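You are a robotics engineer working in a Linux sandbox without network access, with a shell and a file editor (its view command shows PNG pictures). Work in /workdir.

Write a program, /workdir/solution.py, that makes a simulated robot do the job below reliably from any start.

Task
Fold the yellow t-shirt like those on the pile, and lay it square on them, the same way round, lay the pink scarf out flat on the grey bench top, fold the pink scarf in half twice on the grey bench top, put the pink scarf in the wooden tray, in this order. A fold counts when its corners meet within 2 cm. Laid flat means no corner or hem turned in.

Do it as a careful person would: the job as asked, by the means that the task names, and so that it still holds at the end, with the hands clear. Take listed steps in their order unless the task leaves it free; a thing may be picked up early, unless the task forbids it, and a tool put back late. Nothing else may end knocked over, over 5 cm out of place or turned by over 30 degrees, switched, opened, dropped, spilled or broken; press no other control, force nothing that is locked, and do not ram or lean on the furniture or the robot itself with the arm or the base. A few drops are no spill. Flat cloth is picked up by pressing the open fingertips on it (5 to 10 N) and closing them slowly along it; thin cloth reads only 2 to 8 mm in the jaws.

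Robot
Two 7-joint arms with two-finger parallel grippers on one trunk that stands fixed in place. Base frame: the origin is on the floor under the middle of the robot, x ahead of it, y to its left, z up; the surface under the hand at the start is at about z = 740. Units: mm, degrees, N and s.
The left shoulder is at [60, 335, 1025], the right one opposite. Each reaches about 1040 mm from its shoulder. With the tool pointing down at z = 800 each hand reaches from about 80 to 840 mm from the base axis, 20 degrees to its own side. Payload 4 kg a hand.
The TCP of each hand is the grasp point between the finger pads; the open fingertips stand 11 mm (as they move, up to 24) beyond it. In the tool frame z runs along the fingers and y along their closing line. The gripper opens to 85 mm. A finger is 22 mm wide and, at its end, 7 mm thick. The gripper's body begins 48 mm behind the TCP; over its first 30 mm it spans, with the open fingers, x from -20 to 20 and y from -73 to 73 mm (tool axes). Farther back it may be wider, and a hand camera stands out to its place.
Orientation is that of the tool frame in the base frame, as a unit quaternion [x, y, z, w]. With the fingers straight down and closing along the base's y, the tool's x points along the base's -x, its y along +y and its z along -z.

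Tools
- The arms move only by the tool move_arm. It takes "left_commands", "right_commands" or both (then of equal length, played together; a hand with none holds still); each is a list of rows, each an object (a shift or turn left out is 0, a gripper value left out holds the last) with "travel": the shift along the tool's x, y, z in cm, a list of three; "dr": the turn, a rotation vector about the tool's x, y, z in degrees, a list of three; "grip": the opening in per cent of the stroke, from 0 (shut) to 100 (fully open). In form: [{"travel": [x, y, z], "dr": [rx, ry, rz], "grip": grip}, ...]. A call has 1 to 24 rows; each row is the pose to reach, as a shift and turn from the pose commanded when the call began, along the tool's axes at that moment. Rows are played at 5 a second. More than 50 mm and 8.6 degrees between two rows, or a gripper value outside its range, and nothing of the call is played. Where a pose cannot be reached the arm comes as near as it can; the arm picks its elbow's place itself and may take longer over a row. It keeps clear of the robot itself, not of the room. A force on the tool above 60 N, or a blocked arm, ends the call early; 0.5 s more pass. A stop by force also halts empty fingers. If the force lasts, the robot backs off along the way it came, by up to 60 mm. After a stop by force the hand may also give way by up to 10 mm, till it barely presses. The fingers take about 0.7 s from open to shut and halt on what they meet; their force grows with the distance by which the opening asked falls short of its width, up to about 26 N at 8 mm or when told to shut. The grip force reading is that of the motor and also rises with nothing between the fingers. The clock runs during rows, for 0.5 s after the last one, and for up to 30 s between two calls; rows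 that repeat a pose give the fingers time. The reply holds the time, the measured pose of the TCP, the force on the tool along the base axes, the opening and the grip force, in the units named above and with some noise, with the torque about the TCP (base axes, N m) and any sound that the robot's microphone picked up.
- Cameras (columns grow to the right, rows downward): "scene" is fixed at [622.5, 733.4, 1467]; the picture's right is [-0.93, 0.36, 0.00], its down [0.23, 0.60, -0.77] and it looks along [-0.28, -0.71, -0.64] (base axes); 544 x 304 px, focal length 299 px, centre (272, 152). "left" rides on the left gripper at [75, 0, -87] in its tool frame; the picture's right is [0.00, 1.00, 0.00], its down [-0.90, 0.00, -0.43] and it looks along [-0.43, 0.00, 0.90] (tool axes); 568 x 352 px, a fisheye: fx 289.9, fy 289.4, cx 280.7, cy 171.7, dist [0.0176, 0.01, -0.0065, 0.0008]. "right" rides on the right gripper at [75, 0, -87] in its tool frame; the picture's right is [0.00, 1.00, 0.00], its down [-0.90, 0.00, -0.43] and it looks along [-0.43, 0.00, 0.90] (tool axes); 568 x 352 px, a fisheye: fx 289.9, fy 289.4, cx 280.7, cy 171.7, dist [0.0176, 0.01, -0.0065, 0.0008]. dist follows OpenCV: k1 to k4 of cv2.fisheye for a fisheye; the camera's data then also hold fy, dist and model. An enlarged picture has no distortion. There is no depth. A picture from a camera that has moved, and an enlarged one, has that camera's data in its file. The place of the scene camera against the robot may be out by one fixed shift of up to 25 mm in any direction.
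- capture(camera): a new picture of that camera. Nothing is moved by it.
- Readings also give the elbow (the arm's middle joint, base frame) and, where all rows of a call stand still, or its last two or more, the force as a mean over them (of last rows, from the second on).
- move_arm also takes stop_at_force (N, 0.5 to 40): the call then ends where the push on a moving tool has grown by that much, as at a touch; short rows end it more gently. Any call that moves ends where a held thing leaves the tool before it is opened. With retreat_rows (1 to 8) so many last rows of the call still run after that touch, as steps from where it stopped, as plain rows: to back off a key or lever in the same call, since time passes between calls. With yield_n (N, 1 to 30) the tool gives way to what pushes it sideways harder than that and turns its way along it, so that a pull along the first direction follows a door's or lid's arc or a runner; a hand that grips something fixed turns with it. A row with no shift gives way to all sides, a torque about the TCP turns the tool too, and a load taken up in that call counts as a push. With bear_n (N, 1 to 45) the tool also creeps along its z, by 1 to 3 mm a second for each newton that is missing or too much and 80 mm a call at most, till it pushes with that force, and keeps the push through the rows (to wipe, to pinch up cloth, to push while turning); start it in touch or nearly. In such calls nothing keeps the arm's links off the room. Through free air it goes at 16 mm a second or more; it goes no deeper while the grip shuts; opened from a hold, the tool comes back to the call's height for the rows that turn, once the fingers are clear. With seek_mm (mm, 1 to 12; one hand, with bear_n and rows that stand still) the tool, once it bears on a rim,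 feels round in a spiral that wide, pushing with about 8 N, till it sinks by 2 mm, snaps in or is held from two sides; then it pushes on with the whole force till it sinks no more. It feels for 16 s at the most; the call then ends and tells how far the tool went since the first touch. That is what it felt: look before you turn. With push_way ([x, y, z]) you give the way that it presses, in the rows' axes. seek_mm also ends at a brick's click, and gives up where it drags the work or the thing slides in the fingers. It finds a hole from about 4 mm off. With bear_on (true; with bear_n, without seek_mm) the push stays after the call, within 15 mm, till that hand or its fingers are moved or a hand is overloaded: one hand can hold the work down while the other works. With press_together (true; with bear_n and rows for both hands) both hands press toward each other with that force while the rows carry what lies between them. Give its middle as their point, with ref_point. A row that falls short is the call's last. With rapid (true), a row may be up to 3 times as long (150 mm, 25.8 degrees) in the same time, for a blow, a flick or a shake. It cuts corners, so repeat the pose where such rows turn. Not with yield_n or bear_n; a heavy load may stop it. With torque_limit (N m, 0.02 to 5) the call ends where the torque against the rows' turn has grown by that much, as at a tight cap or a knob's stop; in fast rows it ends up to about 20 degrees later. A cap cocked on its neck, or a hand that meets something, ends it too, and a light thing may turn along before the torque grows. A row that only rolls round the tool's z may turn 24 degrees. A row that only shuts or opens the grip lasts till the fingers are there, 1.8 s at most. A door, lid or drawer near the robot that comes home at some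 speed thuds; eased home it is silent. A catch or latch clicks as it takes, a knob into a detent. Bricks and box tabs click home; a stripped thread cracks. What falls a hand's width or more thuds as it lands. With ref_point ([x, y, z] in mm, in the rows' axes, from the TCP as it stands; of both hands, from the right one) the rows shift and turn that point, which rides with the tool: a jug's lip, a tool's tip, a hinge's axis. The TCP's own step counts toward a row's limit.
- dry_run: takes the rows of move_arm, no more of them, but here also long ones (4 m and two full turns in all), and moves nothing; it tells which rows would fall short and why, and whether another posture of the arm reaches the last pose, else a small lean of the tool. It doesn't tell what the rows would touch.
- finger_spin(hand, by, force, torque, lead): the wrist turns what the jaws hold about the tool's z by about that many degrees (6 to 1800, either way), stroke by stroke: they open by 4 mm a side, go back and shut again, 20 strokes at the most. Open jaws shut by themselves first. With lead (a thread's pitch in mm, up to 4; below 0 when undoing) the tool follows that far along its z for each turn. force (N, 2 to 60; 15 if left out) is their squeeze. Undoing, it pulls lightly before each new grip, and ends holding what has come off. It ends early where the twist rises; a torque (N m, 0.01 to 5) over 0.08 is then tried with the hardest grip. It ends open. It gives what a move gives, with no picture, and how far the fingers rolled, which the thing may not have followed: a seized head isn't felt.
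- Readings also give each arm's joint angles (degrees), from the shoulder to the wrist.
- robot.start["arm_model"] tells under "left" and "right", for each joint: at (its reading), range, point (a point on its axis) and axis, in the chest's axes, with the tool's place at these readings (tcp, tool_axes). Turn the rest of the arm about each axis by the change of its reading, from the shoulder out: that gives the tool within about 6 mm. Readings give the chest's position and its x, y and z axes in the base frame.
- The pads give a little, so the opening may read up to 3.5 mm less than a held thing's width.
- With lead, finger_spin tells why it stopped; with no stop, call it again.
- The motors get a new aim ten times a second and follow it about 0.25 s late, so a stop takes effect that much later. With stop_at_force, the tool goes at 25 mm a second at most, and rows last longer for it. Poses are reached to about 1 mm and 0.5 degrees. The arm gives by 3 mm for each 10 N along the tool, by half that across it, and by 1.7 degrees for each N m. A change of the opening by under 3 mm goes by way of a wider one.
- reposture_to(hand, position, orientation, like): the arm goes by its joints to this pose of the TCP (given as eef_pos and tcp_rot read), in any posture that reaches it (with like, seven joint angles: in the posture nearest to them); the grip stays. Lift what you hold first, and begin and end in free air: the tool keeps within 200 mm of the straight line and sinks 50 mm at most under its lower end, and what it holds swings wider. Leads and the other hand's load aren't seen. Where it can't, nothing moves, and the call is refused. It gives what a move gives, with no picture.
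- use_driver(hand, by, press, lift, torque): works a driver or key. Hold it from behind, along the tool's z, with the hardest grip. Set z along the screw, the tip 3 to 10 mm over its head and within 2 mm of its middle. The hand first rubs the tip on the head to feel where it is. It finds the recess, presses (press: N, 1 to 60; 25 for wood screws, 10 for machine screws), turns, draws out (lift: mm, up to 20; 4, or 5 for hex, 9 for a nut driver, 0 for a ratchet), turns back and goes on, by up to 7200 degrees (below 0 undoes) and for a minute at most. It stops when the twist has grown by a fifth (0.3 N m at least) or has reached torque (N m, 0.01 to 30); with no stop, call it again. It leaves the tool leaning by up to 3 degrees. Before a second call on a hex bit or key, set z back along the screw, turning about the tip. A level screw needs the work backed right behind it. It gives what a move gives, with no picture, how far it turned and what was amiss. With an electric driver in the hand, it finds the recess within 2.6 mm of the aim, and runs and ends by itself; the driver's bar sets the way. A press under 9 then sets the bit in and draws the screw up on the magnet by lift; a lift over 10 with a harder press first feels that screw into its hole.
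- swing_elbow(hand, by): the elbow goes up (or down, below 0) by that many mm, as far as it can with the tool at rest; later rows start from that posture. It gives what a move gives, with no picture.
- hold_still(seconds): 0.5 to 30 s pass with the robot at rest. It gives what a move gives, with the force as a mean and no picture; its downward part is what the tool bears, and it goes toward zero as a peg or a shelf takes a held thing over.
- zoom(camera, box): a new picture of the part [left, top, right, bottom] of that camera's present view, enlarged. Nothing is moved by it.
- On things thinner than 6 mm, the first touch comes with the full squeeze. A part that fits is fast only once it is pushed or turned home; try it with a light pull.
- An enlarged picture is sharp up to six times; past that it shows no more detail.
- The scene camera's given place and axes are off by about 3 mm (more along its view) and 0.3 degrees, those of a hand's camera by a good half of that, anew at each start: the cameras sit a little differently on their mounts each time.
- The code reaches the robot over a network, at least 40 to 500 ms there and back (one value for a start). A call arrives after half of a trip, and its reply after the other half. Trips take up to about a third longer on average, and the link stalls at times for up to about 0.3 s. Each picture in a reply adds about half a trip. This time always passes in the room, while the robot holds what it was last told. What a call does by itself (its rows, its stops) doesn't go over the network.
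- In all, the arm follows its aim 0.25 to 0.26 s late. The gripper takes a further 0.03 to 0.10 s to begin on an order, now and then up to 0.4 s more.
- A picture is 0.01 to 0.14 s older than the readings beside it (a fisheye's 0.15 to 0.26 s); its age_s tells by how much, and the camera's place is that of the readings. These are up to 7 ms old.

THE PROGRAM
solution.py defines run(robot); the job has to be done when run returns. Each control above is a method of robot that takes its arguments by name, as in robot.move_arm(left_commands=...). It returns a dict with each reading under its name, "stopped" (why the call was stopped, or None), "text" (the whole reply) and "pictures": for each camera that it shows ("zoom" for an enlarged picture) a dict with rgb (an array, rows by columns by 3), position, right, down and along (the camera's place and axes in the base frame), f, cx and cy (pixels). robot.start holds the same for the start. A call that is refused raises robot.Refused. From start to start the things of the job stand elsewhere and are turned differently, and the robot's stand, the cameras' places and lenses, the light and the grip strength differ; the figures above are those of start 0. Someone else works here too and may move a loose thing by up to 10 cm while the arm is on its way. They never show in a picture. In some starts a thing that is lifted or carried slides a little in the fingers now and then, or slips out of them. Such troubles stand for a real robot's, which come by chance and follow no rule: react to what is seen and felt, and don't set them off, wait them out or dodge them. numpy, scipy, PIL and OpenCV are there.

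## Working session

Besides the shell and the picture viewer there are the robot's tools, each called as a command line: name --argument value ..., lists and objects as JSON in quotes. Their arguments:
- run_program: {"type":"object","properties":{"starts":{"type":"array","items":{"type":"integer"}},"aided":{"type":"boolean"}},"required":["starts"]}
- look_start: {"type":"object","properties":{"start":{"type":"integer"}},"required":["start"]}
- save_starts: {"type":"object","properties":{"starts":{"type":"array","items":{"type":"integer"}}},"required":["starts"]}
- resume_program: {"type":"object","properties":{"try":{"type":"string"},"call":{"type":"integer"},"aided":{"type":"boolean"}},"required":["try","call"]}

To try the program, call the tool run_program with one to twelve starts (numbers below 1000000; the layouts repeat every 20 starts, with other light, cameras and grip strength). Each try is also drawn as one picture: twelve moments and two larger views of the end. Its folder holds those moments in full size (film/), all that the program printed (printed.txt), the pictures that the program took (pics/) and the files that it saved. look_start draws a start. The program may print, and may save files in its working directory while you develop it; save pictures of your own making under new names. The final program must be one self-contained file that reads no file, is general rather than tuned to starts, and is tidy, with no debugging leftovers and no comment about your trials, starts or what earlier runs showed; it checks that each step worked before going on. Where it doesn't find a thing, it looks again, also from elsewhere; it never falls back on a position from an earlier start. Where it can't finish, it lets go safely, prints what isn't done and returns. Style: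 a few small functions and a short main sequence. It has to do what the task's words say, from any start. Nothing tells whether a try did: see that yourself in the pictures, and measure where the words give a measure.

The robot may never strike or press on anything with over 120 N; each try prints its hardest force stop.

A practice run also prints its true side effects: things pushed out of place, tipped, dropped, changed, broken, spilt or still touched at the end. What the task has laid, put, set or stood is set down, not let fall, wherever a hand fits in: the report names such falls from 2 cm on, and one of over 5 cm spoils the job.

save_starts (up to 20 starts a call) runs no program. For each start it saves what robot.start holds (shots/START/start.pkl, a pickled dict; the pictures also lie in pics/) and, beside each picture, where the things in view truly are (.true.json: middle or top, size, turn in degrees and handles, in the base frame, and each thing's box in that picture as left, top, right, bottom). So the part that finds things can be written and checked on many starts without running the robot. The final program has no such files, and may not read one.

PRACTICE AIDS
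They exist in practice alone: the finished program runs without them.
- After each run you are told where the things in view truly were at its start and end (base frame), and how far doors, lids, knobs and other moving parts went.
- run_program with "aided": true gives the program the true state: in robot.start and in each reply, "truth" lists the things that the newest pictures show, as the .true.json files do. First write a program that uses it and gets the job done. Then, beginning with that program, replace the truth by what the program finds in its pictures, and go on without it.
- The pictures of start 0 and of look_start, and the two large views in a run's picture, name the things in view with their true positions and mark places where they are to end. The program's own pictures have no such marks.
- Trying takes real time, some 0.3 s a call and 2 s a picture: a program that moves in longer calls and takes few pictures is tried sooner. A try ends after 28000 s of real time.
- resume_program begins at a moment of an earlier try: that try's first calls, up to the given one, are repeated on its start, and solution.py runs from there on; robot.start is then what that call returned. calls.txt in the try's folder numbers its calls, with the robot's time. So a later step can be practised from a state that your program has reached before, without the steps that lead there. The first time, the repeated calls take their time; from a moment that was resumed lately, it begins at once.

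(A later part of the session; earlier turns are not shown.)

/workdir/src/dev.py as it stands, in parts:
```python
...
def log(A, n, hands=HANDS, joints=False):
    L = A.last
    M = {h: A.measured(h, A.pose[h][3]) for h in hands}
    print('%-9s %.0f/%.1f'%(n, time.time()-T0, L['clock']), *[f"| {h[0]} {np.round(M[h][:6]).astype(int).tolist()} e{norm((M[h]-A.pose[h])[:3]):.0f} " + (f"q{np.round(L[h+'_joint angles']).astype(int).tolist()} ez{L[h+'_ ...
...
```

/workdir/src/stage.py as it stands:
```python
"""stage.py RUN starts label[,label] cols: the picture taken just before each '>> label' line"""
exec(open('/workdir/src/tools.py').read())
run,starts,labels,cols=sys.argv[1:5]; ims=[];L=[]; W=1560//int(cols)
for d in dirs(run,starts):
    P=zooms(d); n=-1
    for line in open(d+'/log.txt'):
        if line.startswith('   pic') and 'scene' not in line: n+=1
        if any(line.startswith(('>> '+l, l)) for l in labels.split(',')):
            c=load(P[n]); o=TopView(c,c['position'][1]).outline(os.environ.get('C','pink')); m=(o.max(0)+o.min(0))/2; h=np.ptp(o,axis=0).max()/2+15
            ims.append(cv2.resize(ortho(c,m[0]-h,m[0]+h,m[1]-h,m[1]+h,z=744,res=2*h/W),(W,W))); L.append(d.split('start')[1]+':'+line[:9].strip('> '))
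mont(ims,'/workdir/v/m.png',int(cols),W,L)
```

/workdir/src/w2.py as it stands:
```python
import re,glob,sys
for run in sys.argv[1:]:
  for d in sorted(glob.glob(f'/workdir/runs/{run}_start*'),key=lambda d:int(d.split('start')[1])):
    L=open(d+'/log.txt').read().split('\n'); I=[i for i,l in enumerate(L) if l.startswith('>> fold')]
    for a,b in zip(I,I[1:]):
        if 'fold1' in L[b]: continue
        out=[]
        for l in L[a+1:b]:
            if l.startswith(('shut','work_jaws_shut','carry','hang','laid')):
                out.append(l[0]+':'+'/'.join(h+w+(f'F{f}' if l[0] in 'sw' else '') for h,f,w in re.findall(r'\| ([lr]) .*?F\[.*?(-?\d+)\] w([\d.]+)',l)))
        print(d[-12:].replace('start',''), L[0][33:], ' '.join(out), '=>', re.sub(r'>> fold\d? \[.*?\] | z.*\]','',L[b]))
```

run_program --starts '[120,121,122,123,124,125,126,127,140,129,130,131]' --aided true

```text
start 120: the program ran to its end; ended at 193 s after 83 calls; force stops 0; side effects: none; picture: runs/034_start120/film.png
truly, at the start (base frame, mm): yellow t-shirt middle [621.0, -576.0, 774.0], its own corners (two of the hem, then the upper outer ends) [[559.0, -574.0, 742.0], [615.0, -575.0, 741.0], [656.0, -672.0, 741.0], [567.0, -494.0, 741.0]], the middle of its top edge [706.0, -592.0, 745.0], 20% lying open; pink scarf middle [643.0, 284.0, 757.0], its own corners [[676.0, 250.0, 741.0], [706.0, 363.0, 741.0], [545.0, 371.0, 741.0], [535.0, 169.0, 741.0]], 37% lying open; grey bench top top [598.0, -160.0, 740.0], turned 90.0 degrees; wooden tray top [363.0, 240.0, 746.0], turned -90.0 degrees; wooden tray middle [363.0, 240.0, 754.0], turned -90.0 degrees; folded teal t-shirt middle [359.0, -612.0, 771.0], turned -81.0 degrees; folded green t-shirt middle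 [370.0, -600.0, 750.0], turned -83.0 degrees
truly, at the end (base frame, mm): yellow t-shirt middle [621.0, -576.0, 774.0], its own corners (two of the hem, then the upper outer ends) [[559.0, -574.0, 742.0], [615.0, -575.0, 741.0], [656.0, -672.0, 741.0], [567.0, -494.0, 741.0]], the middle of its top edge [706.0, -592.0, 745.0], 20% lying open; pink scarf middle [549.0, -42.0, 749.0], its own corners [[571.0, -126.0, 741.0], [574.0, -207.0, 741.0], [718.0, 49.0, 741.0], [594.0, 16.0, 742.0]], 46% lying open; grey bench top top [598.0, -160.0, 740.0], turned 90.0 degrees; wooden tray top [363.0, 240.0, 746.0], turned -90.0 degrees; wooden tray middle [363.0, 240.0, 754.0], turned -90.0 degrees

start 121: the program ran to its end; ended at 207 s after 99 calls; force stops 0; side effects: none; picture: runs/034_start121/film.png
truly, at the start (base frame, mm): yellow t-shirt middle [622.0, -576.0, 774.0], its own corners (two of the hem, then the upper outer ends) [[559.0, -574.0, 742.0], [615.0, -574.0, 741.0], [656.0, -672.0, 741.0], [568.0, -494.0, 741.0]], the middle of its top edge [706.0, -592.0, 745.0], 20% lying open; pink scarf middle [643.0, 284.0, 757.0], its own corners [[676.0, 250.0, 741.0], [706.0, 364.0, 741.0], [545.0, 371.0, 741.0], [535.0, 169.0, 741.0]], 37% lying open; grey bench top top [598.0, -160.0, 740.0], turned 90.0 degrees; wooden tray top [363.0, 240.0, 746.0], turned -90.0 degrees; wooden tray middle [363.0, 240.0, 754.0], turned -90.0 degrees
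truly, at the end (base frame, mm): yellow t-shirt middle [622.0, -576.0, 774.0], its own corners (two of the hem, then the upper outer ends) [[559.0, -574.0, 742.0], [615.0, -574.0, 741.0], [656.0, -672.0, 741.0], [568.0, -494.0, 741.0]], the middle of its top edge [706.0, -592.0, 745.0], 20% lying open; pink scarf middle [612.0, -61.0, 753.0], its own corners [[558.0, 120.0, 741.0], [624.0, 14.0, 741.0], [571.0, -268.0, 741.0], [654.0, -97.0, 741.0]], 36% lying open; grey bench top top [598.0, -160.0, 740.0], turned 90.0 degrees; wooden tray top [363.0, 240.0, 746.0], turned -90.0 degrees; wooden tray middle [363.0, 240.0, 754.0], turned -90.0 degrees

start 122: the program ran to its end; ended at 143 s after 78 calls; force stops 0; side effects: none; picture: runs/034_start122/film.png
truly, at the start (base frame, mm): yellow t-shirt middle [615.0, -684.0, 774.0], its own corners (two of the hem, then the upper outer ends) [[677.0, -686.0, 742.0], [621.0, -685.0, 741.0], [580.0, -588.0, 741.0], [669.0, -766.0, 741.0]], the middle of its top edge [530.0, -668.0, 745.0], 20% lying open; pink scarf middle [643.0, 184.0, 757.0], its own corners [[676.0, 150.0, 741.0], [706.0, 263.0, 741.0], [545.0, 271.0, 741.0], [535.0, 69.0, 741.0]], 37% lying open; grey bench top top [598.0, -260.0, 740.0], turned 90.0 degrees; wooden tray top [364.0, 122.0, 746.0], turned -90.0 degrees; wooden tray middle [364.0, 122.0, 754.0], turned -90.0 degrees
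truly, at the end (base frame, mm): yellow t-shirt middle [615.0, -684.0, 774.0], its own corners (two of the hem, then the upper outer ends) [[677.0, -686.0, 742.0], [621.0, -685.0, 741.0], [580.0, -588.0, 741.0], [669.0, -766.0, 741.0]], the middle of its top edge [530.0, -668.0, 745.0], 20% lying open; pink scarf middle [538.0, -249.0, 742.0], its own corners [[467.0, -79.0, 741.0], [710.0, -311.0, 741.0], [712.0, -311.0, 743.0], [471.0, -79.0, 742.0]], 51% lying open; grey bench top top [598.0, -260.0, 740.0], turned 90.0 degrees; wooden tray top [364.0, 122.0, 746.0], turned -90.0 degrees; wooden tray middle [364.0, 122.0, 754.0], turned -90.0 degrees; folded green t-shirt middle [373.0, -692.0, 750.0], turned -90.0 degrees; folded teal t-shirt middle [362.0, -697.0, 771.0], turned -87.0 degrees

start 123: the program ran to its end; ended at 286 s after 115 calls; force stops 0; side effects: none; picture: runs/034_start123/film.png
truly, at the start (base frame, mm): yellow t-shirt middle [622.0, -576.0, 774.0], its own corners (two of the hem, then the upper outer ends) [[559.0, -574.0, 742.0], [615.0, -574.0, 741.0], [656.0, -672.0, 741.0], [568.0, -494.0, 741.0]], the middle of its top edge [706.0, -592.0, 745.0], 20% lying open; pink scarf middle [643.0, 284.0, 757.0], its own corners [[676.0, 250.0, 741.0], [706.0, 364.0, 741.0], [545.0, 371.0, 741.0], [535.0, 169.0, 741.0]], 37% lying open; grey bench top top [598.0, -160.0, 740.0], turned 90.0 degrees; wooden tray top [363.0, 240.0, 746.0], turned -90.0 degrees; wooden tray middle [363.0, 240.0, 754.0], turned -90.0 degrees; folded teal t-shirt middle [367.0, -615.0, 771.0], turned -92.0 degrees; folded green t-shirt middle [377.0, -614.0, 750.0], turned -94.0 degrees
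truly, at the end (base frame, mm): yellow t-shirt middle [622.0, -576.0, 774.0], its own corners (two of the hem, then the upper outer ends) [[559.0, -574.0, 742.0], [615.0, -574.0, 741.0], [656.0, -672.0, 741.0], [568.0, -494.0, 741.0]], the middle of its top edge [706.0, -592.0, 745.0], 20% lying open; pink scarf middle [572.0, -110.0, 752.0], its own corners [[628.0, -302.0, 750.0], [615.0, -219.0, 745.0], [560.0, 92.0, 741.0], [586.0, -130.0, 740.0]], 36% lying open; grey bench top top [598.0, -160.0, 740.0], turned 90.0 degrees; wooden tray top [363.0, 240.0, 746.0], turned -90.0 degrees; wooden tray middle [363.0, 240.0, 754.0], turned -90.0 degrees

start 124: the program ran to its end; ended at 238 s after 103 calls; force stops 0; side effects: none; picture: runs/034_start124/film.png
truly, at the start (base frame, mm): yellow t-shirt middle [622.0, -576.0, 774.0], its own corners (two of the hem, then the upper outer ends) [[559.0, -574.0, 742.0], [615.0, -574.0, 741.0], [656.0, -672.0, 741.0], [568.0, -494.0, 741.0]], the middle of its top edge [706.0, -592.0, 745.0], 20% lying open; pink scarf middle [643.0, 284.0, 757.0], its own corners [[676.0, 250.0, 741.0], [706.0, 364.0, 741.0], [545.0, 371.0, 741.0], [535.0, 169.0, 741.0]], 37% lying open; grey bench top top [598.0, -160.0, 740.0], turned 90.0 degrees; wooden tray top [363.0, 240.0, 746.0], turned -90.0 degrees; wooden tray middle [363.0, 240.0, 754.0], turned -90.0 degrees
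truly, at the end (base frame, mm): yellow t-shirt middle [622.0, -576.0, 774.0], its own corners (two of the hem, then the upper outer ends) [[559.0, -574.0, 742.0], [615.0, -574.0, 741.0], [656.0, -672.0, 741.0], [568.0, -494.0, 741.0]], the middle of its top edge [706.0, -592.0, 745.0], 20% lying open; pink scarf middle [583.0, -77.0, 749.0], its own corners [[572.0, 87.0, 741.0], [581.0, -61.0, 741.0], [590.0, -270.0, 761.0], [658.0, -184.0, 741.0]], 40% lying open; grey bench top top [598.0, -160.0, 740.0], turned 90.0 degrees; wooden tray top [363.0, 240.0, 746.0], turned -90.0 degrees; wooden tray middle [363.0, 240.0, 754.0], turned -90.0 degrees

start 125: the program ran to its end; ended at 189 s after 82 calls; force stops 0; side effects: none; picture: runs/034_start125/film.png
truly, at the start (base frame, mm): yellow t-shirt middle [622.0, -576.0, 774.0], its own corners (two of the hem, then the upper outer ends) [[559.0, -574.0, 742.0], [615.0, -574.0, 741.0], [656.0, -672.0, 741.0], [568.0, -494.0, 741.0]], the middle of its top edge [706.0, -592.0, 745.0], 20% lying open; pink scarf middle [643.0, 284.0, 757.0], its own corners [[676.0, 250.0, 741.0], [706.0, 364.0, 741.0], [545.0, 371.0, 741.0], [535.0, 169.0, 741.0]], 37% lying open; grey bench top top [598.0, -160.0, 740.0], turned 90.0 degrees; wooden tray top [363.0, 240.0, 746.0], turned -90.0 degrees; wooden tray middle [363.0, 240.0, 754.0], turned -90.0 degrees
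truly, at the end (base frame, mm): yellow t-shirt middle [622.0, -576.0, 774.0], its own corners (two of the hem, then the upper outer ends) [[559.0, -574.0, 742.0], [615.0, -574.0, 741.0], [656.0, -672.0, 741.0], [568.0, -494.0, 741.0]], the middle of its top edge [706.0, -592.0, 745.0], 20% lying open; pink scarf middle [569.0, -57.0, 749.0], its own corners [[579.0, -211.0, 741.0], [647.0, -195.0, 741.0], [720.0, 86.0, 741.0], [568.0, -55.0, 740.0]], 49% lying open; grey bench top top [598.0, -160.0, 740.0], turned 90.0 degrees; wooden tray top [363.0, 240.0, 746.0], turned -90.0 degrees; wooden tray middle [363.0, 240.0, 754.0], turned -90.0 degrees

start 126: the program ran to its end; ended at 203 s after 95 calls; force stops 0; side effects: none; picture: runs/034_start126/film.png
truly, at the start (base frame, mm): yellow t-shirt middle [621.0, -576.0, 774.0], its own corners (two of the hem, then the upper outer ends) [[559.0, -574.0, 742.0], [615.0, -575.0, 741.0], [656.0, -672.0, 741.0], [567.0, -494.0, 741.0]], the middle of its top edge [706.0, -592.0, 745.0], 20% lying open; pink scarf middle [643.0, 284.0, 757.0], its own corners [[676.0, 250.0, 741.0], [706.0, 363.0, 741.0], [545.0, 371.0, 741.0], [535.0, 169.0, 741.0]], 37% lying open; grey bench top top [598.0, -160.0, 740.0], turned 90.0 degrees; wooden tray top [363.0, 240.0, 746.0], turned -90.0 degrees; wooden tray middle [363.0, 240.0, 754.0], turned -90.0 degrees
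truly, at the end (base frame, mm): yellow t-shirt middle [621.0, -576.0, 774.0], its own corners (two of the hem, then the upper outer ends) [[559.0, -574.0, 742.0], [615.0, -575.0, 741.0], [656.0, -672.0, 741.0], [567.0, -494.0, 741.0]], the middle of its top edge [706.0, -592.0, 745.0], 20% lying open; pink scarf middle [632.0, -51.0, 747.0], its own corners [[585.0, 115.0, 741.0], [510.0, -108.0, 741.0], [745.0, -242.0, 741.0], [538.0, -99.0, 741.0]], 43% lying open; grey bench top top [598.0, -160.0, 740.0], turned 90.0 degrees; wooden tray top [363.0, 240.0, 746.0], turned -90.0 degrees; wooden tray middle [363.0, 240.0, 754.0], turned -90.0 degrees

start 127: the program ran to its end; ended at 285 s after 117 calls; force stops 0; side effects: none; picture: runs/034_start127/film.png
truly, at the start (base frame, mm): yellow t-shirt middle [622.0, -576.0, 774.0], its own corners (two of the hem, then the upper outer ends) [[559.0, -574.0, 742.0], [615.0, -574.0, 741.0], [656.0, -672.0, 741.0], [568.0, -494.0, 741.0]], the middle of its top edge [706.0, -592.0, 745.0], 20% lying open; pink scarf middle [643.0, 284.0, 757.0], its own corners [[676.0, 250.0, 741.0], [706.0, 364.0, 741.0], [545.0, 371.0, 741.0], [535.0, 169.0, 741.0]], 37% lying open; grey bench top top [598.0, -160.0, 740.0], turned 90.0 degrees; wooden tray top [363.0, 240.0, 746.0], turned -90.0 degrees; wooden tray middle [363.0, 240.0, 754.0], turned -90.0 degrees; folded teal t-shirt middle [374.0, -578.0, 771.0], turned -79.0 degrees; folded green t-shirt middle [385.0, -566.0, 750.0], turned -82.0 degrees
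truly, at the end (base frame, mm): yellow t-shirt middle [622.0, -576.0, 774.0], its own corners (two of the hem, then the upper outer ends) [[559.0, -574.0, 742.0], [615.0, -574.0, 741.0], [656.0, -672.0, 741.0], [568.0, -494.0, 741.0]], the middle of its top edge [706.0, -592.0, 745.0], 20% lying open; pink scarf middle [592.0, -45.0, 751.0], its own corners [[603.0, 136.0, 744.0], [564.0, 55.0, 741.0], [643.0, -237.0, 747.0], [649.0, -154.0, 743.0]], 38% lying open; grey bench top top [598.0, -160.0, 740.0], turned 90.0 degrees; wooden tray top [363.0, 240.0, 746.0], turned -90.0 degrees; wooden tray middle [363.0, 240.0, 754.0], turned -90.0 degrees

start 140: the program ran to its end; ended at 227 s after 101 calls; force stops 0; side effects: none; picture: runs/034_start140/film.png
truly, at the start (base frame, mm): yellow t-shirt middle [622.0, -576.0, 774.0], its own corners (two of the hem, then the upper outer ends) [[559.0, -574.0, 742.0], [615.0, -574.0, 741.0], [656.0, -672.0, 741.0], [568.0, -494.0, 741.0]], the middle of its top edge [706.0, -592.0, 745.0], 20% lying open; pink scarf middle [643.0, 284.0, 757.0], its own corners [[676.0, 250.0, 741.0], [706.0, 364.0, 741.0], [545.0, 371.0, 741.0], [535.0, 169.0, 741.0]], 37% lying open; grey bench top top [598.0, -160.0, 740.0], turned 90.0 degrees; wooden tray top [363.0, 240.0, 746.0], turned -90.0 degrees; wooden tray middle [363.0, 240.0, 754.0], turned -90.0 degrees; folded teal t-shirt middle [360.0, -612.0, 771.0], turned -81.0 degrees
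truly, at the end (base frame, mm): yellow t-shirt middle [622.0, -576.0, 774.0], its own corners (two of the hem, then the upper outer ends) [[559.0, -574.0, 742.0], [615.0, -574.0, 741.0], [656.0, -672.0, 741.0], [568.0, -494.0, 741.0]], the middle of its top edge [706.0, -592.0, 745.0], 20% lying open; pink scarf middle [585.0, -73.0, 751.0], its own corners [[604.0, 138.0, 741.0], [494.0, -62.0, 741.0], [675.0, -273.0, 746.0], [609.0, -58.0, 741.0]], 38% lying open; grey bench top top [598.0, -160.0, 740.0], turned 90.0 degrees; wooden tray top [363.0, 240.0, 746.0], turned -90.0 degrees; wooden tray middle [363.0, 240.0, 754.0], turned -90.0 degrees

start 129: the program ran to its end; ended at 227 s after 109 calls; force stops 0; side effects: none; picture: runs/034_start129/film.png
truly, at the start (base frame, mm): yellow t-shirt middle [622.0, -576.0, 774.0], its own corners (two of the hem, then the upper outer ends) [[559.0, -574.0, 742.0], [615.0, -574.0, 741.0], [656.0, -672.0, 741.0], [568.0, -494.0, 741.0]], the middle of its top edge [706.0, -592.0, 745.0], 20% lying open; pink scarf middle [643.0, 284.0, 757.0], its own corners [[676.0, 250.0, 741.0], [706.0, 364.0, 741.0], [545.0, 371.0, 741.0], [535.0, 169.0, 741.0]], 37% lying open; grey bench top top [598.0, -160.0, 740.0], turned 90.0 degrees; wooden tray top [363.0, 240.0, 746.0], turned -90.0 degrees; wooden tray middle [363.0, 240.0, 754.0], turned -90.0 degrees; folded teal t-shirt middle [379.0, -557.0, 771.0], turned -92.0 degrees; folded green t-shirt middle [389.0, -556.0, 750.0], turned -95.0 degrees
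truly, at the end (base frame, mm): yellow t-shirt middle [622.0, -576.0, 774.0], its own corners (two of the hem, then the upper outer ends) [[559.0, -574.0, 742.0], [615.0, -574.0, 741.0], [656.0, -672.0, 741.0], [568.0, -494.0, 741.0]], the middle of its top edge [706.0, -592.0, 745.0], 20% lying open; pink scarf middle [531.0, -168.0, 744.0], its own corners [[471.0, -20.0, 741.0], [693.0, -182.0, 741.0], [693.0, -184.0, 743.0], [476.0, -23.0, 741.0]], 44% lying open; grey bench top top [598.0, -160.0, 740.0], turned 90.0 degrees; wooden tray top [363.0, 240.0, 746.0], turned -90.0 degrees; folded teal t-shirt middle [379.0, -557.0, 771.0], turned -92.0 degrees; folded green t-shirt middle [389.0, -556.0, 750.0], turned -95.0 degrees; wooden tray middle [363.0, 240.0, 754.0], turned -90.0 degrees

start 130: the program ran to its end; ended at 209 s after 92 calls; force stops 0; side effects: none; picture: runs/034_start130/film.png
truly, at the start (base frame, mm): yellow t-shirt middle [621.0, -576.0, 774.0], its own corners (two of the hem, then the upper outer ends) [[559.0, -574.0, 742.0], [615.0, -575.0, 741.0], [656.0, -672.0, 741.0], [567.0, -494.0, 741.0]], the middle of its top edge [706.0, -592.0, 745.0], 20% lying open; pink scarf middle [643.0, 284.0, 757.0], its own corners [[676.0, 250.0, 741.0], [706.0, 363.0, 741.0], [545.0, 371.0, 741.0], [535.0, 169.0, 741.0]], 37% lying open; grey bench top top [598.0, -160.0, 740.0], turned 90.0 degrees; wooden tray top [363.0, 240.0, 746.0], turned -90.0 degrees; wooden tray middle [363.0, 240.0, 754.0], turned -90.0 degrees
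truly, at the end (base frame, mm): yellow t-shirt middle [621.0, -576.0, 774.0], its own corners (two of the hem, then the upper outer ends) [[559.0, -574.0, 742.0], [615.0, -575.0, 741.0], [656.0, -672.0, 741.0], [567.0, -494.0, 741.0]], the middle of its top edge [706.0, -592.0, 745.0], 20% lying open; pink scarf middle [514.0, -128.0, 744.0], its own corners [[582.0, -49.0, 749.0], [614.0, -70.0, 741.0], [602.0, -58.0, 747.0], [580.0, -49.0, 741.0]], 27% lying open; grey bench top top [598.0, -160.0, 740.0], turned 90.0 degrees; wooden tray top [363.0, 240.0, 746.0], turned -90.0 degrees; folded teal t-shirt middle [348.0, -574.0, 771.0], turned -94.0 degrees; wooden tray middle [363.0, 240.0, 754.0], turned -90.0 degrees; folded green t-shirt middle [358.0, -575.0, 750.0], turned -97.0 degrees

start 131: the program ran to its end; ended at 227 s after 95 calls; force stops 0; side effects: none; picture: runs/034_start131/film.png
truly, at the start (base frame, mm): yellow t-shirt middle [622.0, -576.0, 774.0], its own corners (two of the hem, then the upper outer ends) [[559.0, -574.0, 742.0], [615.0, -574.0, 741.0], [656.0, -672.0, 741.0], [568.0, -494.0, 741.0]], the middle of its top edge [706.0, -592.0, 745.0], 20% lying open; pink scarf middle [643.0, 284.0, 757.0], its own corners [[676.0, 250.0, 741.0], [706.0, 364.0, 741.0], [545.0, 371.0, 741.0], [535.0, 169.0, 741.0]], 37% lying open; grey bench top top [598.0, -160.0, 740.0], turned 90.0 degrees; wooden tray top [363.0, 240.0, 746.0], turned -90.0 degrees; wooden tray middle [363.0, 240.0, 754.0], turned -90.0 degrees
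truly, at the end (base frame, mm): yellow t-shirt middle [622.0, -576.0, 774.0], its own corners (two of the hem, then the upper outer ends) [[559.0, -574.0, 742.0], [615.0, -574.0, 741.0], [656.0, -672.0, 741.0], [568.0, -494.0, 741.0]], the middle of its top edge [706.0, -592.0, 745.0], 20% lying open; pink scarf middle [630.0, -198.0, 756.0], its own corners [[597.0, -14.0, 743.0], [637.0, -158.0, 740.0], [581.0, -219.0, 749.0], [634.0, -128.0, 786.0]], 25% lying open; grey bench top top [598.0, -160.0, 740.0], turned 90.0 degrees; wooden tray top [363.0, 240.0, 746.0], turned -90.0 degrees; folded teal t-shirt middle [365.0, -619.0, 771.0], turned -79.0 degrees; wooden tray middle [363.0, 240.0, 754.0], turned -90.0 degrees; folded green t-shirt middle [376.0, -607.0, 750.0], turned -82.0 degrees
```

```bash
cd /workdir; cat > s.sh <<'E'
#!/bin/bash
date; for d in $(ls -d /workdir/runs/$1_start* | sort -V); do echo "== ${d##*start} $(head -1 $d/log.txt | cut -c33-) $(grep -h -E "^flat" $d/log.txt | tail -n +2 | cut -d' ' -f2,3 | tr '\n' ';')"; grep -h -E "^>> (w|undo|first|second)" $d/log.txt | sed -E 's/>> //; s/w (.)[a-z]+ /\1/' | tr '\n' ' '; echo; grep -h -E "^(>>|MISHAP|off)" $d/log.txt | grep -v -E "^>> (w|undo|first|second|${2:-zzz})" | cut -c1-120; grep -h '!' $d/log.txt | grep -v "held thing left" | sed 's/hand out of reach, approached as far as the arm can//' | cut -c1-110 | head -2; done
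E
./s.sh 034 "strip|kite"
```

```text
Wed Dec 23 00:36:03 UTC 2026
== 120  (48, 12, False) 0.91 [11,10,3,6];
r4.8 r4.8 l4.1 first 2.1 second 1.8 
>> fold1 [170,340] [[1,166],[1,167],[-2,-167],[1,-166]] z [5,1,1,1] max 334
>> fold2 [174,174] [[-10,1],[0,-3],[6,1],[4,1]] z [1,1,1,2] max 16
>> square [173,174] [[-8,0],[0,-2],[4,2],[4,2]] z [1,1,1,2] max 11
== 121  (60, 20, False) 0.65 [8,9,57,11];0.95 [6,3,1,7];
r2.7 r2.7 l3.6 first 2.0 second 2.2 
>> fold1 [170,339] [[2,165],[0,167],[0,-167],[-2,-165]] z [1,1,1,2] max 333
>> fold2 [173,170] [[-10,3],[2,1],[4,1],[3,-4]] z [1,2,3,4] max 14
>> square [171,170] [[-6,-1],[1,0],[2,0],[2,0]] z [1,2,3,9] max 8
== 122  (60, 13, False) 0.82 [8,4,51,5];0.97 [5,2,4,1];
r1.9 r1.9 undo 
>> fold1 [171,339] [[2,165],[-2,168],[-2,-166],[2,-167]] z [1,1,1,3] max 334
>> again [174,337] [[1,166],[-1,169],[-1,-167],[1,-168]] z [2,1,1,3] max 337
MISHAP the scarf is out of reach
   ! 64 left : row 6 (row 6: the arm would meet the other arm; short by 42.0 mm and 6.0 degrees)
   ! 67 left : row 1 (row 1: the arm would meet the other arm; short by 37.0 mm and 5.0 degrees)
== 123  (48, 12, False) 0.73 [8,8,50,7];0.86 [48,5,1,8];0.93 [10,2,9,5];
r3.9 r3.9 l3.7 first 2.2 second 1.7 
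>> fold1 [171,346] [[1,163],[-4,166],[-1,-163],[4,-165]] z [11,1,1,11] max 330
>> fold2 [171,171] [[-8,3],[4,-3],[0,0],[4,-1]] z [1,1,4,13] max 13
>> square [170,171] [[-4,-2],[2,0],[2,2],[2,0]] z [1,2,3,4] max 7
== 124  (60, 20, False) 0.67 [10,4,52,2];0.92 [3,4,2,7];
r5.3 r5.3 l4.8 first 2.1 second 2.5 
>> fold1 [171,339] [[1,167],[-4,168],[3,-167],[0,-167]] z [2,1,1,2] max 334
>> fold2 [173,169] [[-9,2],[3,-1],[3,0],[4,-2]] z [1,3,4,5] max 13
>> square [171,170] [[-7,2],[3,-2],[2,2],[3,0]] z [1,7,8,8] max 10
== 125  (60, 13, False) 0.94 [9,7,4,6];
r4.8 r4.2 l3.3 first 2.1 second 1.9 
>> fold1 [170,339] [[-1,166],[-1,167],[-1,-167],[2,-166]] z [4,1,1,1] max 333
>> fold2 [172,177] [[-13,7],[0,3],[6,-4],[6,-5]] z [1,1,1,2] max 22
>> square [169,175] [[-6,2],[1,2],[2,-2],[4,-3]] z [1,1,1,2] max 11
== 126  (48, 12, False) 0.72 [8,6,49,5];0.96 [7,3,2,5];
r3.1 r3.1 l4.6 first 1.7 second 3.8 
>> fold1 [171,342] [[4,165],[-2,168],[-1,-167],[-1,-166]] z [5,1,1,4] max 334
>> fold2 [175,172] [[-14,2],[4,-2],[3,2],[6,-1]] z [1,2,4,5] max 20
>> square [173,172] [[-9,0],[4,0],[3,4],[2,-2]] z [1,2,3,16] max 13
== 127  (60, 20, False) 0.71 [7,8,53,7];0.95 [6,3,2,7];
r4.1 r2.5 undo r3.9 r3.1 l11.3 l10.7 l9.3 l9.3 first 1.2 second 2.9 
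>> fold1 [170,342] [[3,167],[-1,166],[0,-165],[-2,-168]] z [1,1,1,3] max 334
>> again [173,312] [[2,154],[0,155],[1,-154],[-4,-155]] z [1,1,1,3] max 310
>> fold2 [182,171] [[-27,4],[5,-12],[10,8],[12,0]] z [1,1,1,4] max 39
>> square [179,170] [[-27,4],[5,-12],[10,5],[12,2]] z [1,1,2,5] max 39
== 129  (48, 12, True) 0.68 [6,13,55,6];0.97 [6,2,2,3];
r3.1 r3.1 undo r2.3 r2.3 undo r2.3 r2.3 undo r2.5 r2.5 undo r3.2 r2.6 undo 
>> fold1 [171,339] [[2,164],[-3,169],[0,-166],[1,-167]] z [1,1,1,3] max 336
>> again [172,339] [[2,164],[-1,170],[0,-167],[-1,-168]] z [1,1,1,3] max 337
>> again [177,337] [[2,165],[-1,170],[0,-167],[-1,-168]] z [1,1,1,3] max 337
>> again [180,336] [[1,164],[0,170],[0,-167],[-1,-167]] z [1,1,1,3] max 336
>> again [184,335] [[1,163],[-1,169],[0,-166],[-1,-167]] z [1,1,1,3] max 336
MISHAP the two layers of the scarf cannot be pinched up together
== 130  (60, 20, True) 0.82 [7,3,52,5];0.97 [1,3,2,1];
r11.8 r11.8 undo r8.3 r8.3 undo r2.7 r2.7 l7.0 
>> fold1 [171,340] [[1,168],[-1,166],[0,-167],[0,-167]] z [4,1,1,5] max 335
>> again [176,338] [[0,168],[-1,168],[2,-169],[-1,-167]] z [5,1,1,5] max 336
>> again [191,333] [[0,165],[-1,165],[2,-167],[-1,-163]] z [5,1,1,5] max 332
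>> fold2 [190,185] [[-19,14],[-13,10],[23,-18],[10,-8]] z [1,7,1,6] max 52
>> square [182,175] [[-14,8],[-12,8],[20,-14],[8,-2]] z [1,9,1,7] max 39
MISHAP the corners do not meet after the second fold
== 131  (60, 13, True) 0.81 [10,8,49,4];0.95 [11,1,4,1];
r3.2 r3.2 undo r3.0 r3.0 l3.3 first 1.6 
>> fold1 [171,341] [[1,162],[0,169],[-2,-165],[1,-166]] z [2,1,1,10] max 334
>> again [180,337] [[-1,162],[-1,170],[1,-166],[0,-166]] z [2,1,1,10] max 335
>> fold2 [172,173] [[-12,0],[4,-1],[6,1],[2,0]] z [1,1,2,12] max 18
>> square [170,174] [[-11,-1],[3,0],[5,2],[4,0]] z [1,1,2,6] max 16
MISHAP the cloth slipped out of the fingers
== 140  (60, 13, False) 0.68 [7,12,20,7];0.96 [5,4,4,3];
r3.7 r3.7 l3.3 first 1.9 second 1.6 
>> fold1 [170,338] [[3,166],[-1,169],[-3,-167],[0,-167]] z [1,1,1,2] max 336
>> fold2 [174,179] [[-14,6],[2,2],[6,-4],[5,-5]] z [1,1,3,6] max 22
>> square [172,172] [[-5,-1],[1,2],[3,1],[2,-1]] z [1,1,2,3] max 8
```

```bash
cd /workdir; python3 src/stage.py 034 122,127,129,130,131 again 3
```

```text
(no output)
```

View /workdir/v/m.png

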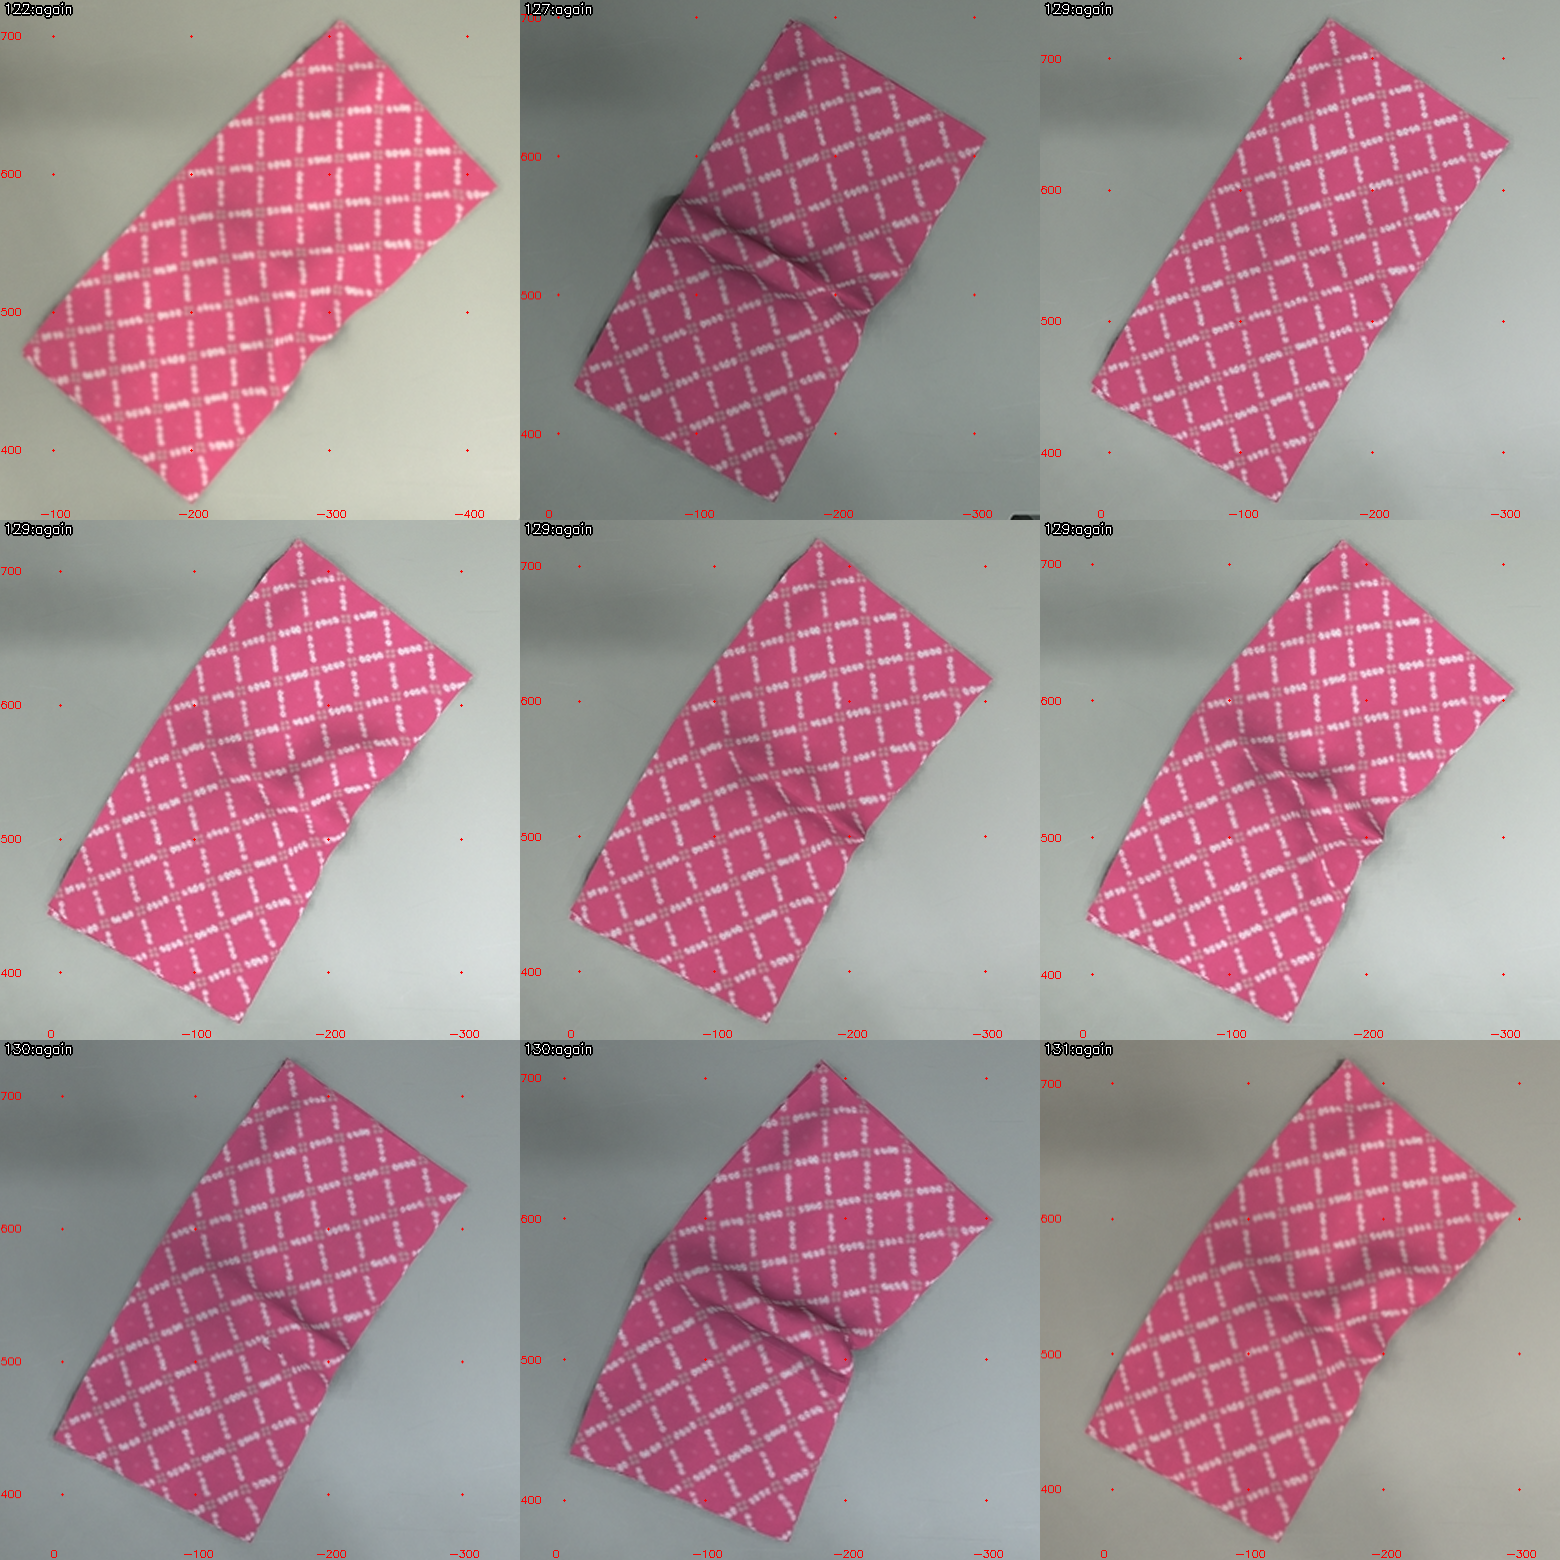

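```bash
cd /workdir; python3 src/stage.py 034 120,121,123,124,125,126,127,140 strip,kite 4; python3 src/w2.py 031; grep -v "truth\|pic" runs/034_start122/log.txt | tail -14 | cut -c1-170
```

```text
/031_88 (38, 1) s:l9.6F2 c:l4.5 w:l4.5F1/r3.2F4 c:l4.0/r3.2 c:l3.4/r3.2 => [[-14,8],[10,22],[1,-14],[2,-16]] max 39
/031_94 (38, 1) s:r2.8F3 c:r2.8 w:l2.8F1/r2.8F0 c:l2.1/r2.8 c:l2.1/r2.8 => [[-12,7],[27,-58],[-8,24],[-8,27]] max 91
/031_95 (48, 2) s:r3.6F4 c:r3.6 w:l3.0F0/r3.6F0 c:l3.0/r3.6 c:l3.0/r3.6 => [[-7,3],[1,-3],[4,-1],[1,0]] max 11
/031_97 (48, 1) s:r8.0F4 c:r6.2 w:l13.0F0/r6.2F0 w:l3.1F3/r6.2F0 c:l3.1/r6.2 c:l3.1/r6.2 => [[-24,32],[-27,32],[32,-40],[20,-25]] max 93
/031_98 (38, 2) s:r6.7F4 c:r3.6 w:l3.4F4/r3.6F0 c:l3.1/r3.6 c:l3.3/r3.6 => [[-31,-15],[13,4],[10,5],[8,6]] max 47
/031_99 (48, 0) s:r4.4F1 c:r4.0 w:l3.3F1/r4.0F0 c:l3.3/r4.0 c:l3.3/r3.6 => [[-28,7],[-16,3],[22,-5],[22,-5]] max 51
031_101 (48, 2) s:r3.8F3 c:r3.5 w:l3.9F1/r3.5F0 c:l3.9/r3.5 c:l3.9/r3.5 => [[-6,-1],[1,-1],[3,3],[3,-1]] max 9
031_102 (38, 0) s:r3.6F2 c:r3.6 w:l3.0F0/r3.6F0 c:l3.0/r3.6 c:l3.0/r3.6 => [[-13,7],[8,-6],[5,0],[1,-1]] max 24
031_103 (48, 1) s:r8.9F3 c:r4.8 w:l5.7F3/r4.8F0 c:l3.3/r4.8 c:l3.3/r4.8 => [[-19,12],[-14,10],[29,-18],[5,-3]] max 56
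031_105 (48, 0) s:r4.0F3 c:r3.6 w:l6.0F5/r3.6F1 c:l4.2/r3.6 c:l4.2/r3.6 => [[-10,6],[3,0],[5,0],[3,-6]] max 17
031_128 (38, 2) s:l2.9F2 c:l2.9 w:l2.9F0/r3.7F3 c:l2.9/r3.8 c:l2.9/r3.8 => [[-10,-3],[3,1],[6,1],[1,0]] max 16
   ! 67 left hand out of reach, approached as far as the arm can: row 1 (row 1: the arm would meet the other arm; short by 37.0 mm and 5.0 degrees)
   ! 69 left hand out of reach, approached as far as the arm can: row 1 (row 1: the arm would meet the other arm; short by 37.0 mm and 5.0 degrees)
   ! 70 left hand out of reach, approached as far as the arm can: row 1 (row 1: the arm would meet the other arm; short by 34.0 mm and 2.0 degrees)
   ! 71 left hand out of reach, approached as far as the arm can: row 1 (row 1: the arm would meet the other arm; short by 24.0 mm and 2.0 degrees) right hand out of reac
   ! 72 left hand out of reach, approached as far as the arm can: row 1 (row 1: the arm would meet the other arm; short by 21.0 mm and 1.0 degrees) right hand out of reac
MISHAP the scarf is out of reach
Not done: lay the scarf flat and fold it twice; put the folded scarf in the tray (the scarf is out of reach).
   ! 73 left hand out of reach, approached as far as the arm can: row 2 (row 2: the arm would meet the other arm; short by 34.0 mm and 0.0 degrees)
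   ! 74 left hand out of reach, approached as far as the arm can: row 1 (row 1: the arm would meet the other arm; short by 34.0 mm and 0.0 degrees)
   ! 75 left hand out of reach, approached as far as the arm can: row 1 (row 1: the arm would meet the other arm; short by 34.0 mm and 0.0 degrees)
   ! 76 right hand out of reach, approached as far as the arm can: row 2 (row 2: the arm would meet the other arm; short by 34.0 mm and 0.0 degrees)
   ! 77 right hand out of reach, approached as far as the arm can: row 1 (row 1: the arm would meet the other arm; short by 37.0 mm and 0.0 degrees)
   ! 78 right hand out of reach, approached as far as the arm can: row 1 (row 1: the arm would meet the other arm; short by 38.0 mm and 0.0 degrees)
Wed Dec 23 00:23:09 2026
```

View /workdir/v/m.png

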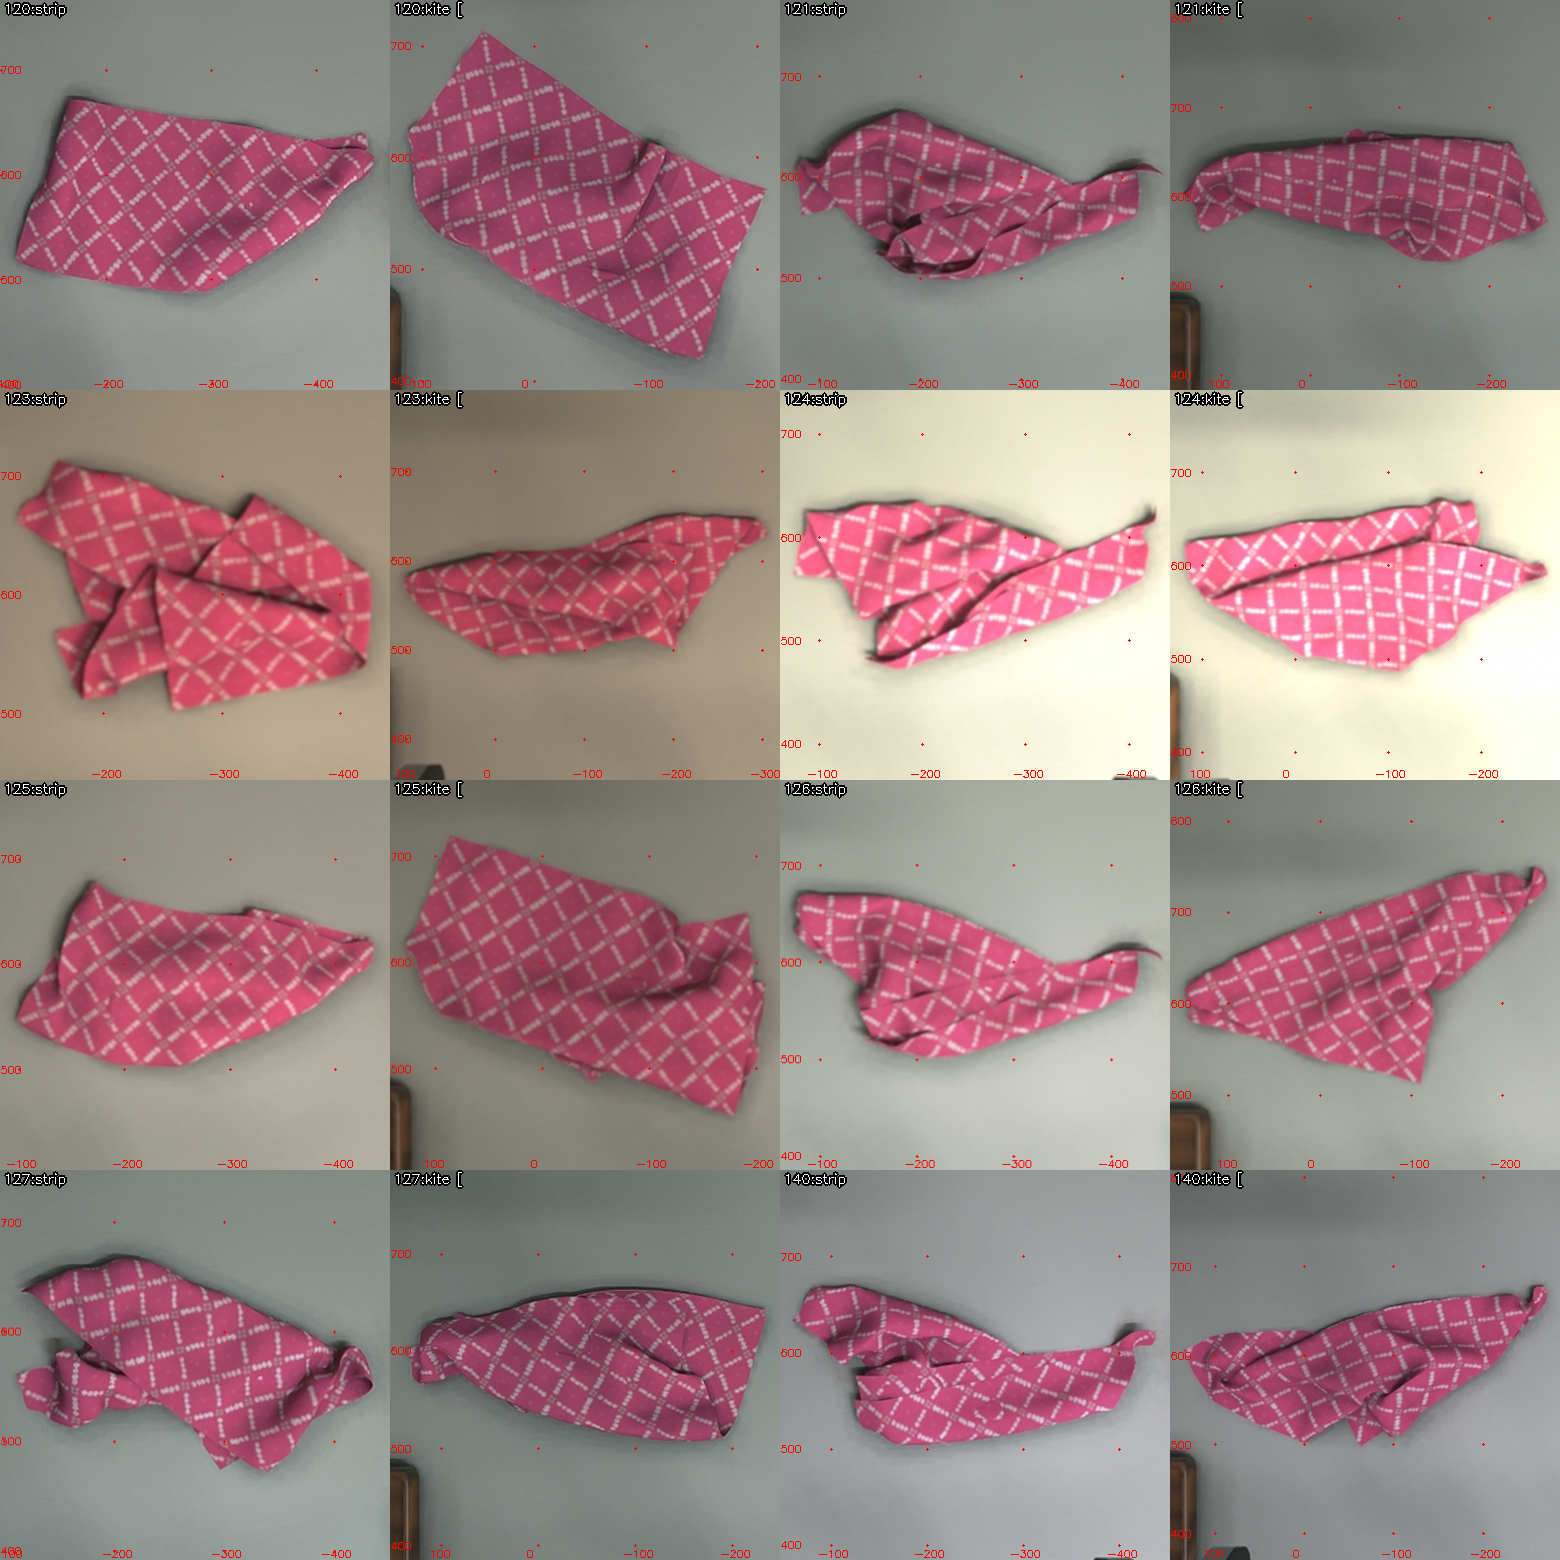

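```bash
cd /workdir; grep -v "truth" runs/034_start122/log.txt | sed -n '/>> fold1/,$p' | head -14 | cut -c1-190;  grep -v "truth" runs/034_start122/log.txt | grep -B4 ">> fold1" | cut -c1-170; sed -n 55,68p runs/034_start122/calls.txt | cut -c1-200; ls runs/034_start122/film | tail -4; cat src/kin.py | head -50
```

```text
>> fold1 [171,339] [[2,165],[-2,168],[-2,-166],[2,-167]] z [1,1,1,3] max 334
shut      466/117.9 | r [494, -298, 742, -132, 1, 0] e2 F[0, 0, 4] w1.9 el26 q-126
>> w right 1.9
>> w right 1.9
>> undo
   pic 63 zoom right
>> again [174,337] [[1,166],[-1,169],[-1,-167],[1,-168]] z [2,1,1,3] max 337
   ! 64 left hand out of reach, approached as far as the arm can: row 6 (row 6: the arm would meet the other arm; short by 42.0 mm and 6.0 degrees)
   ! 67 left hand out of reach, approached as far as the arm can: row 1 (row 1: the arm would meet the other arm; short by 37.0 mm and 5.0 degrees)
   ! 69 left hand out of reach, approached as far as the arm can: row 1 (row 1: the arm would meet the other arm; short by 37.0 mm and 5.0 degrees)
   ! 70 left hand out of reach, approached as far as the arm can: row 1 (row 1: the arm would meet the other arm; short by 34.0 mm and 2.0 degrees)
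   ! 71 left hand out of reach, approached as far as the arm can: row 1 (row 1: the arm would meet the other arm; short by 24.0 mm and 2.0 degrees) right hand out of reach, approached as far
   ! 72 left hand out of reach, approached as far as the arm can: row 1 (row 1: the arm would meet the other arm; short by 21.0 mm and 1.0 degrees) right hand out of reach, approached as far
MISHAP the scarf is out of reach
carry     386/99.3 | l [529, -33, 921, -42, 0, 0] e2 F[1, -1, 0] w1.8 el-17 q2 | r [755, -236, 921, -42, 4, 0] e1 F[0, 0, 1] w2.2 el2 q-49
carry     410/102.5 | l [382, -195, 752, -42, 20, 22] e0 F[2, -1, -1] w1.8 el13 q-34 | r [608, -399, 753, -42, 21, 22] e1 F[-2, 1, 0] w2.2 el-100 q2
let_go    423/104.9 | l [361, -218, 833, -42, 20, 22] e1 F[0, -1, 0] w30.0 el7 q-31 | r [589, -421, 832, -42, 20, 22] e1 F[0, 0, 0] w30.5 el-83 q-0
   pic 53 zoom right
>> fold1 [171,339] [[2,165],[-2,168],[-2,-166],[2,-167]] z [1,1,1,3] max 334
55 112.4 s swing_elbow
56 113.5 s move_arm
57 115.9 s move_arm
58 117.9 s move_arm
59 120.2 s move_arm
60 123.3 s move_arm
61 124.3 s move_arm
62 127.2 s move_arm
63 127.3 s zoom
64 130.2 s move_arm
65 131.4 s swing_elbow
66 132.5 s swing_elbow
67 133.2 s move_arm
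68 134.2 s swing_elbow
08_103s.png
09_118s.png
10_131s.png
11_143s.png
import pickle,numpy as np,sys
sys.path.insert(0,'/workdir/src')
from base import *
from scipy.optimize import least_squares
M=pickle.load(open('/workdir/shots/0/start.pkl','rb'))['arm_model']
def fk(h,q):
    m=M[h];R=np.eye(3);t=np.zeros(3);P=[]
    for i in range(7):
        p=np.array(m['point'][i]);Ri=Rot.from_rotvec(np.array(m['axis'][i])*np.radians(q[i]-m['at'][i])).as_matrix()
        P.append(R@p+t+[0,0,1025])
        t=R@(p-Ri@p)+t;R=R@Ri
    return R@m['tcp']+t+[0,0,1025],Rot.from_matrix(R@np.array(m['tool_axes']).T),P
def ik(h,p,r,q0=None):
    m=M[h];rg=np.array(m['range']);q0=np.array(m['at'] if q0 is None else q0)
    def f(q):
        a,b,_=fk(h,q);return np.r_[a-p,(b.inv()*r).as_rotvec(degrees=True)*5,(q-q0)*0.01]
    s=least_squares(f,np.clip(q0,rg[:,0]+.1,rg[:,1]-.1),bounds=(rg[:,0],rg[:,1]));return s.x,np.linalg.norm(s.fun[:6])
```

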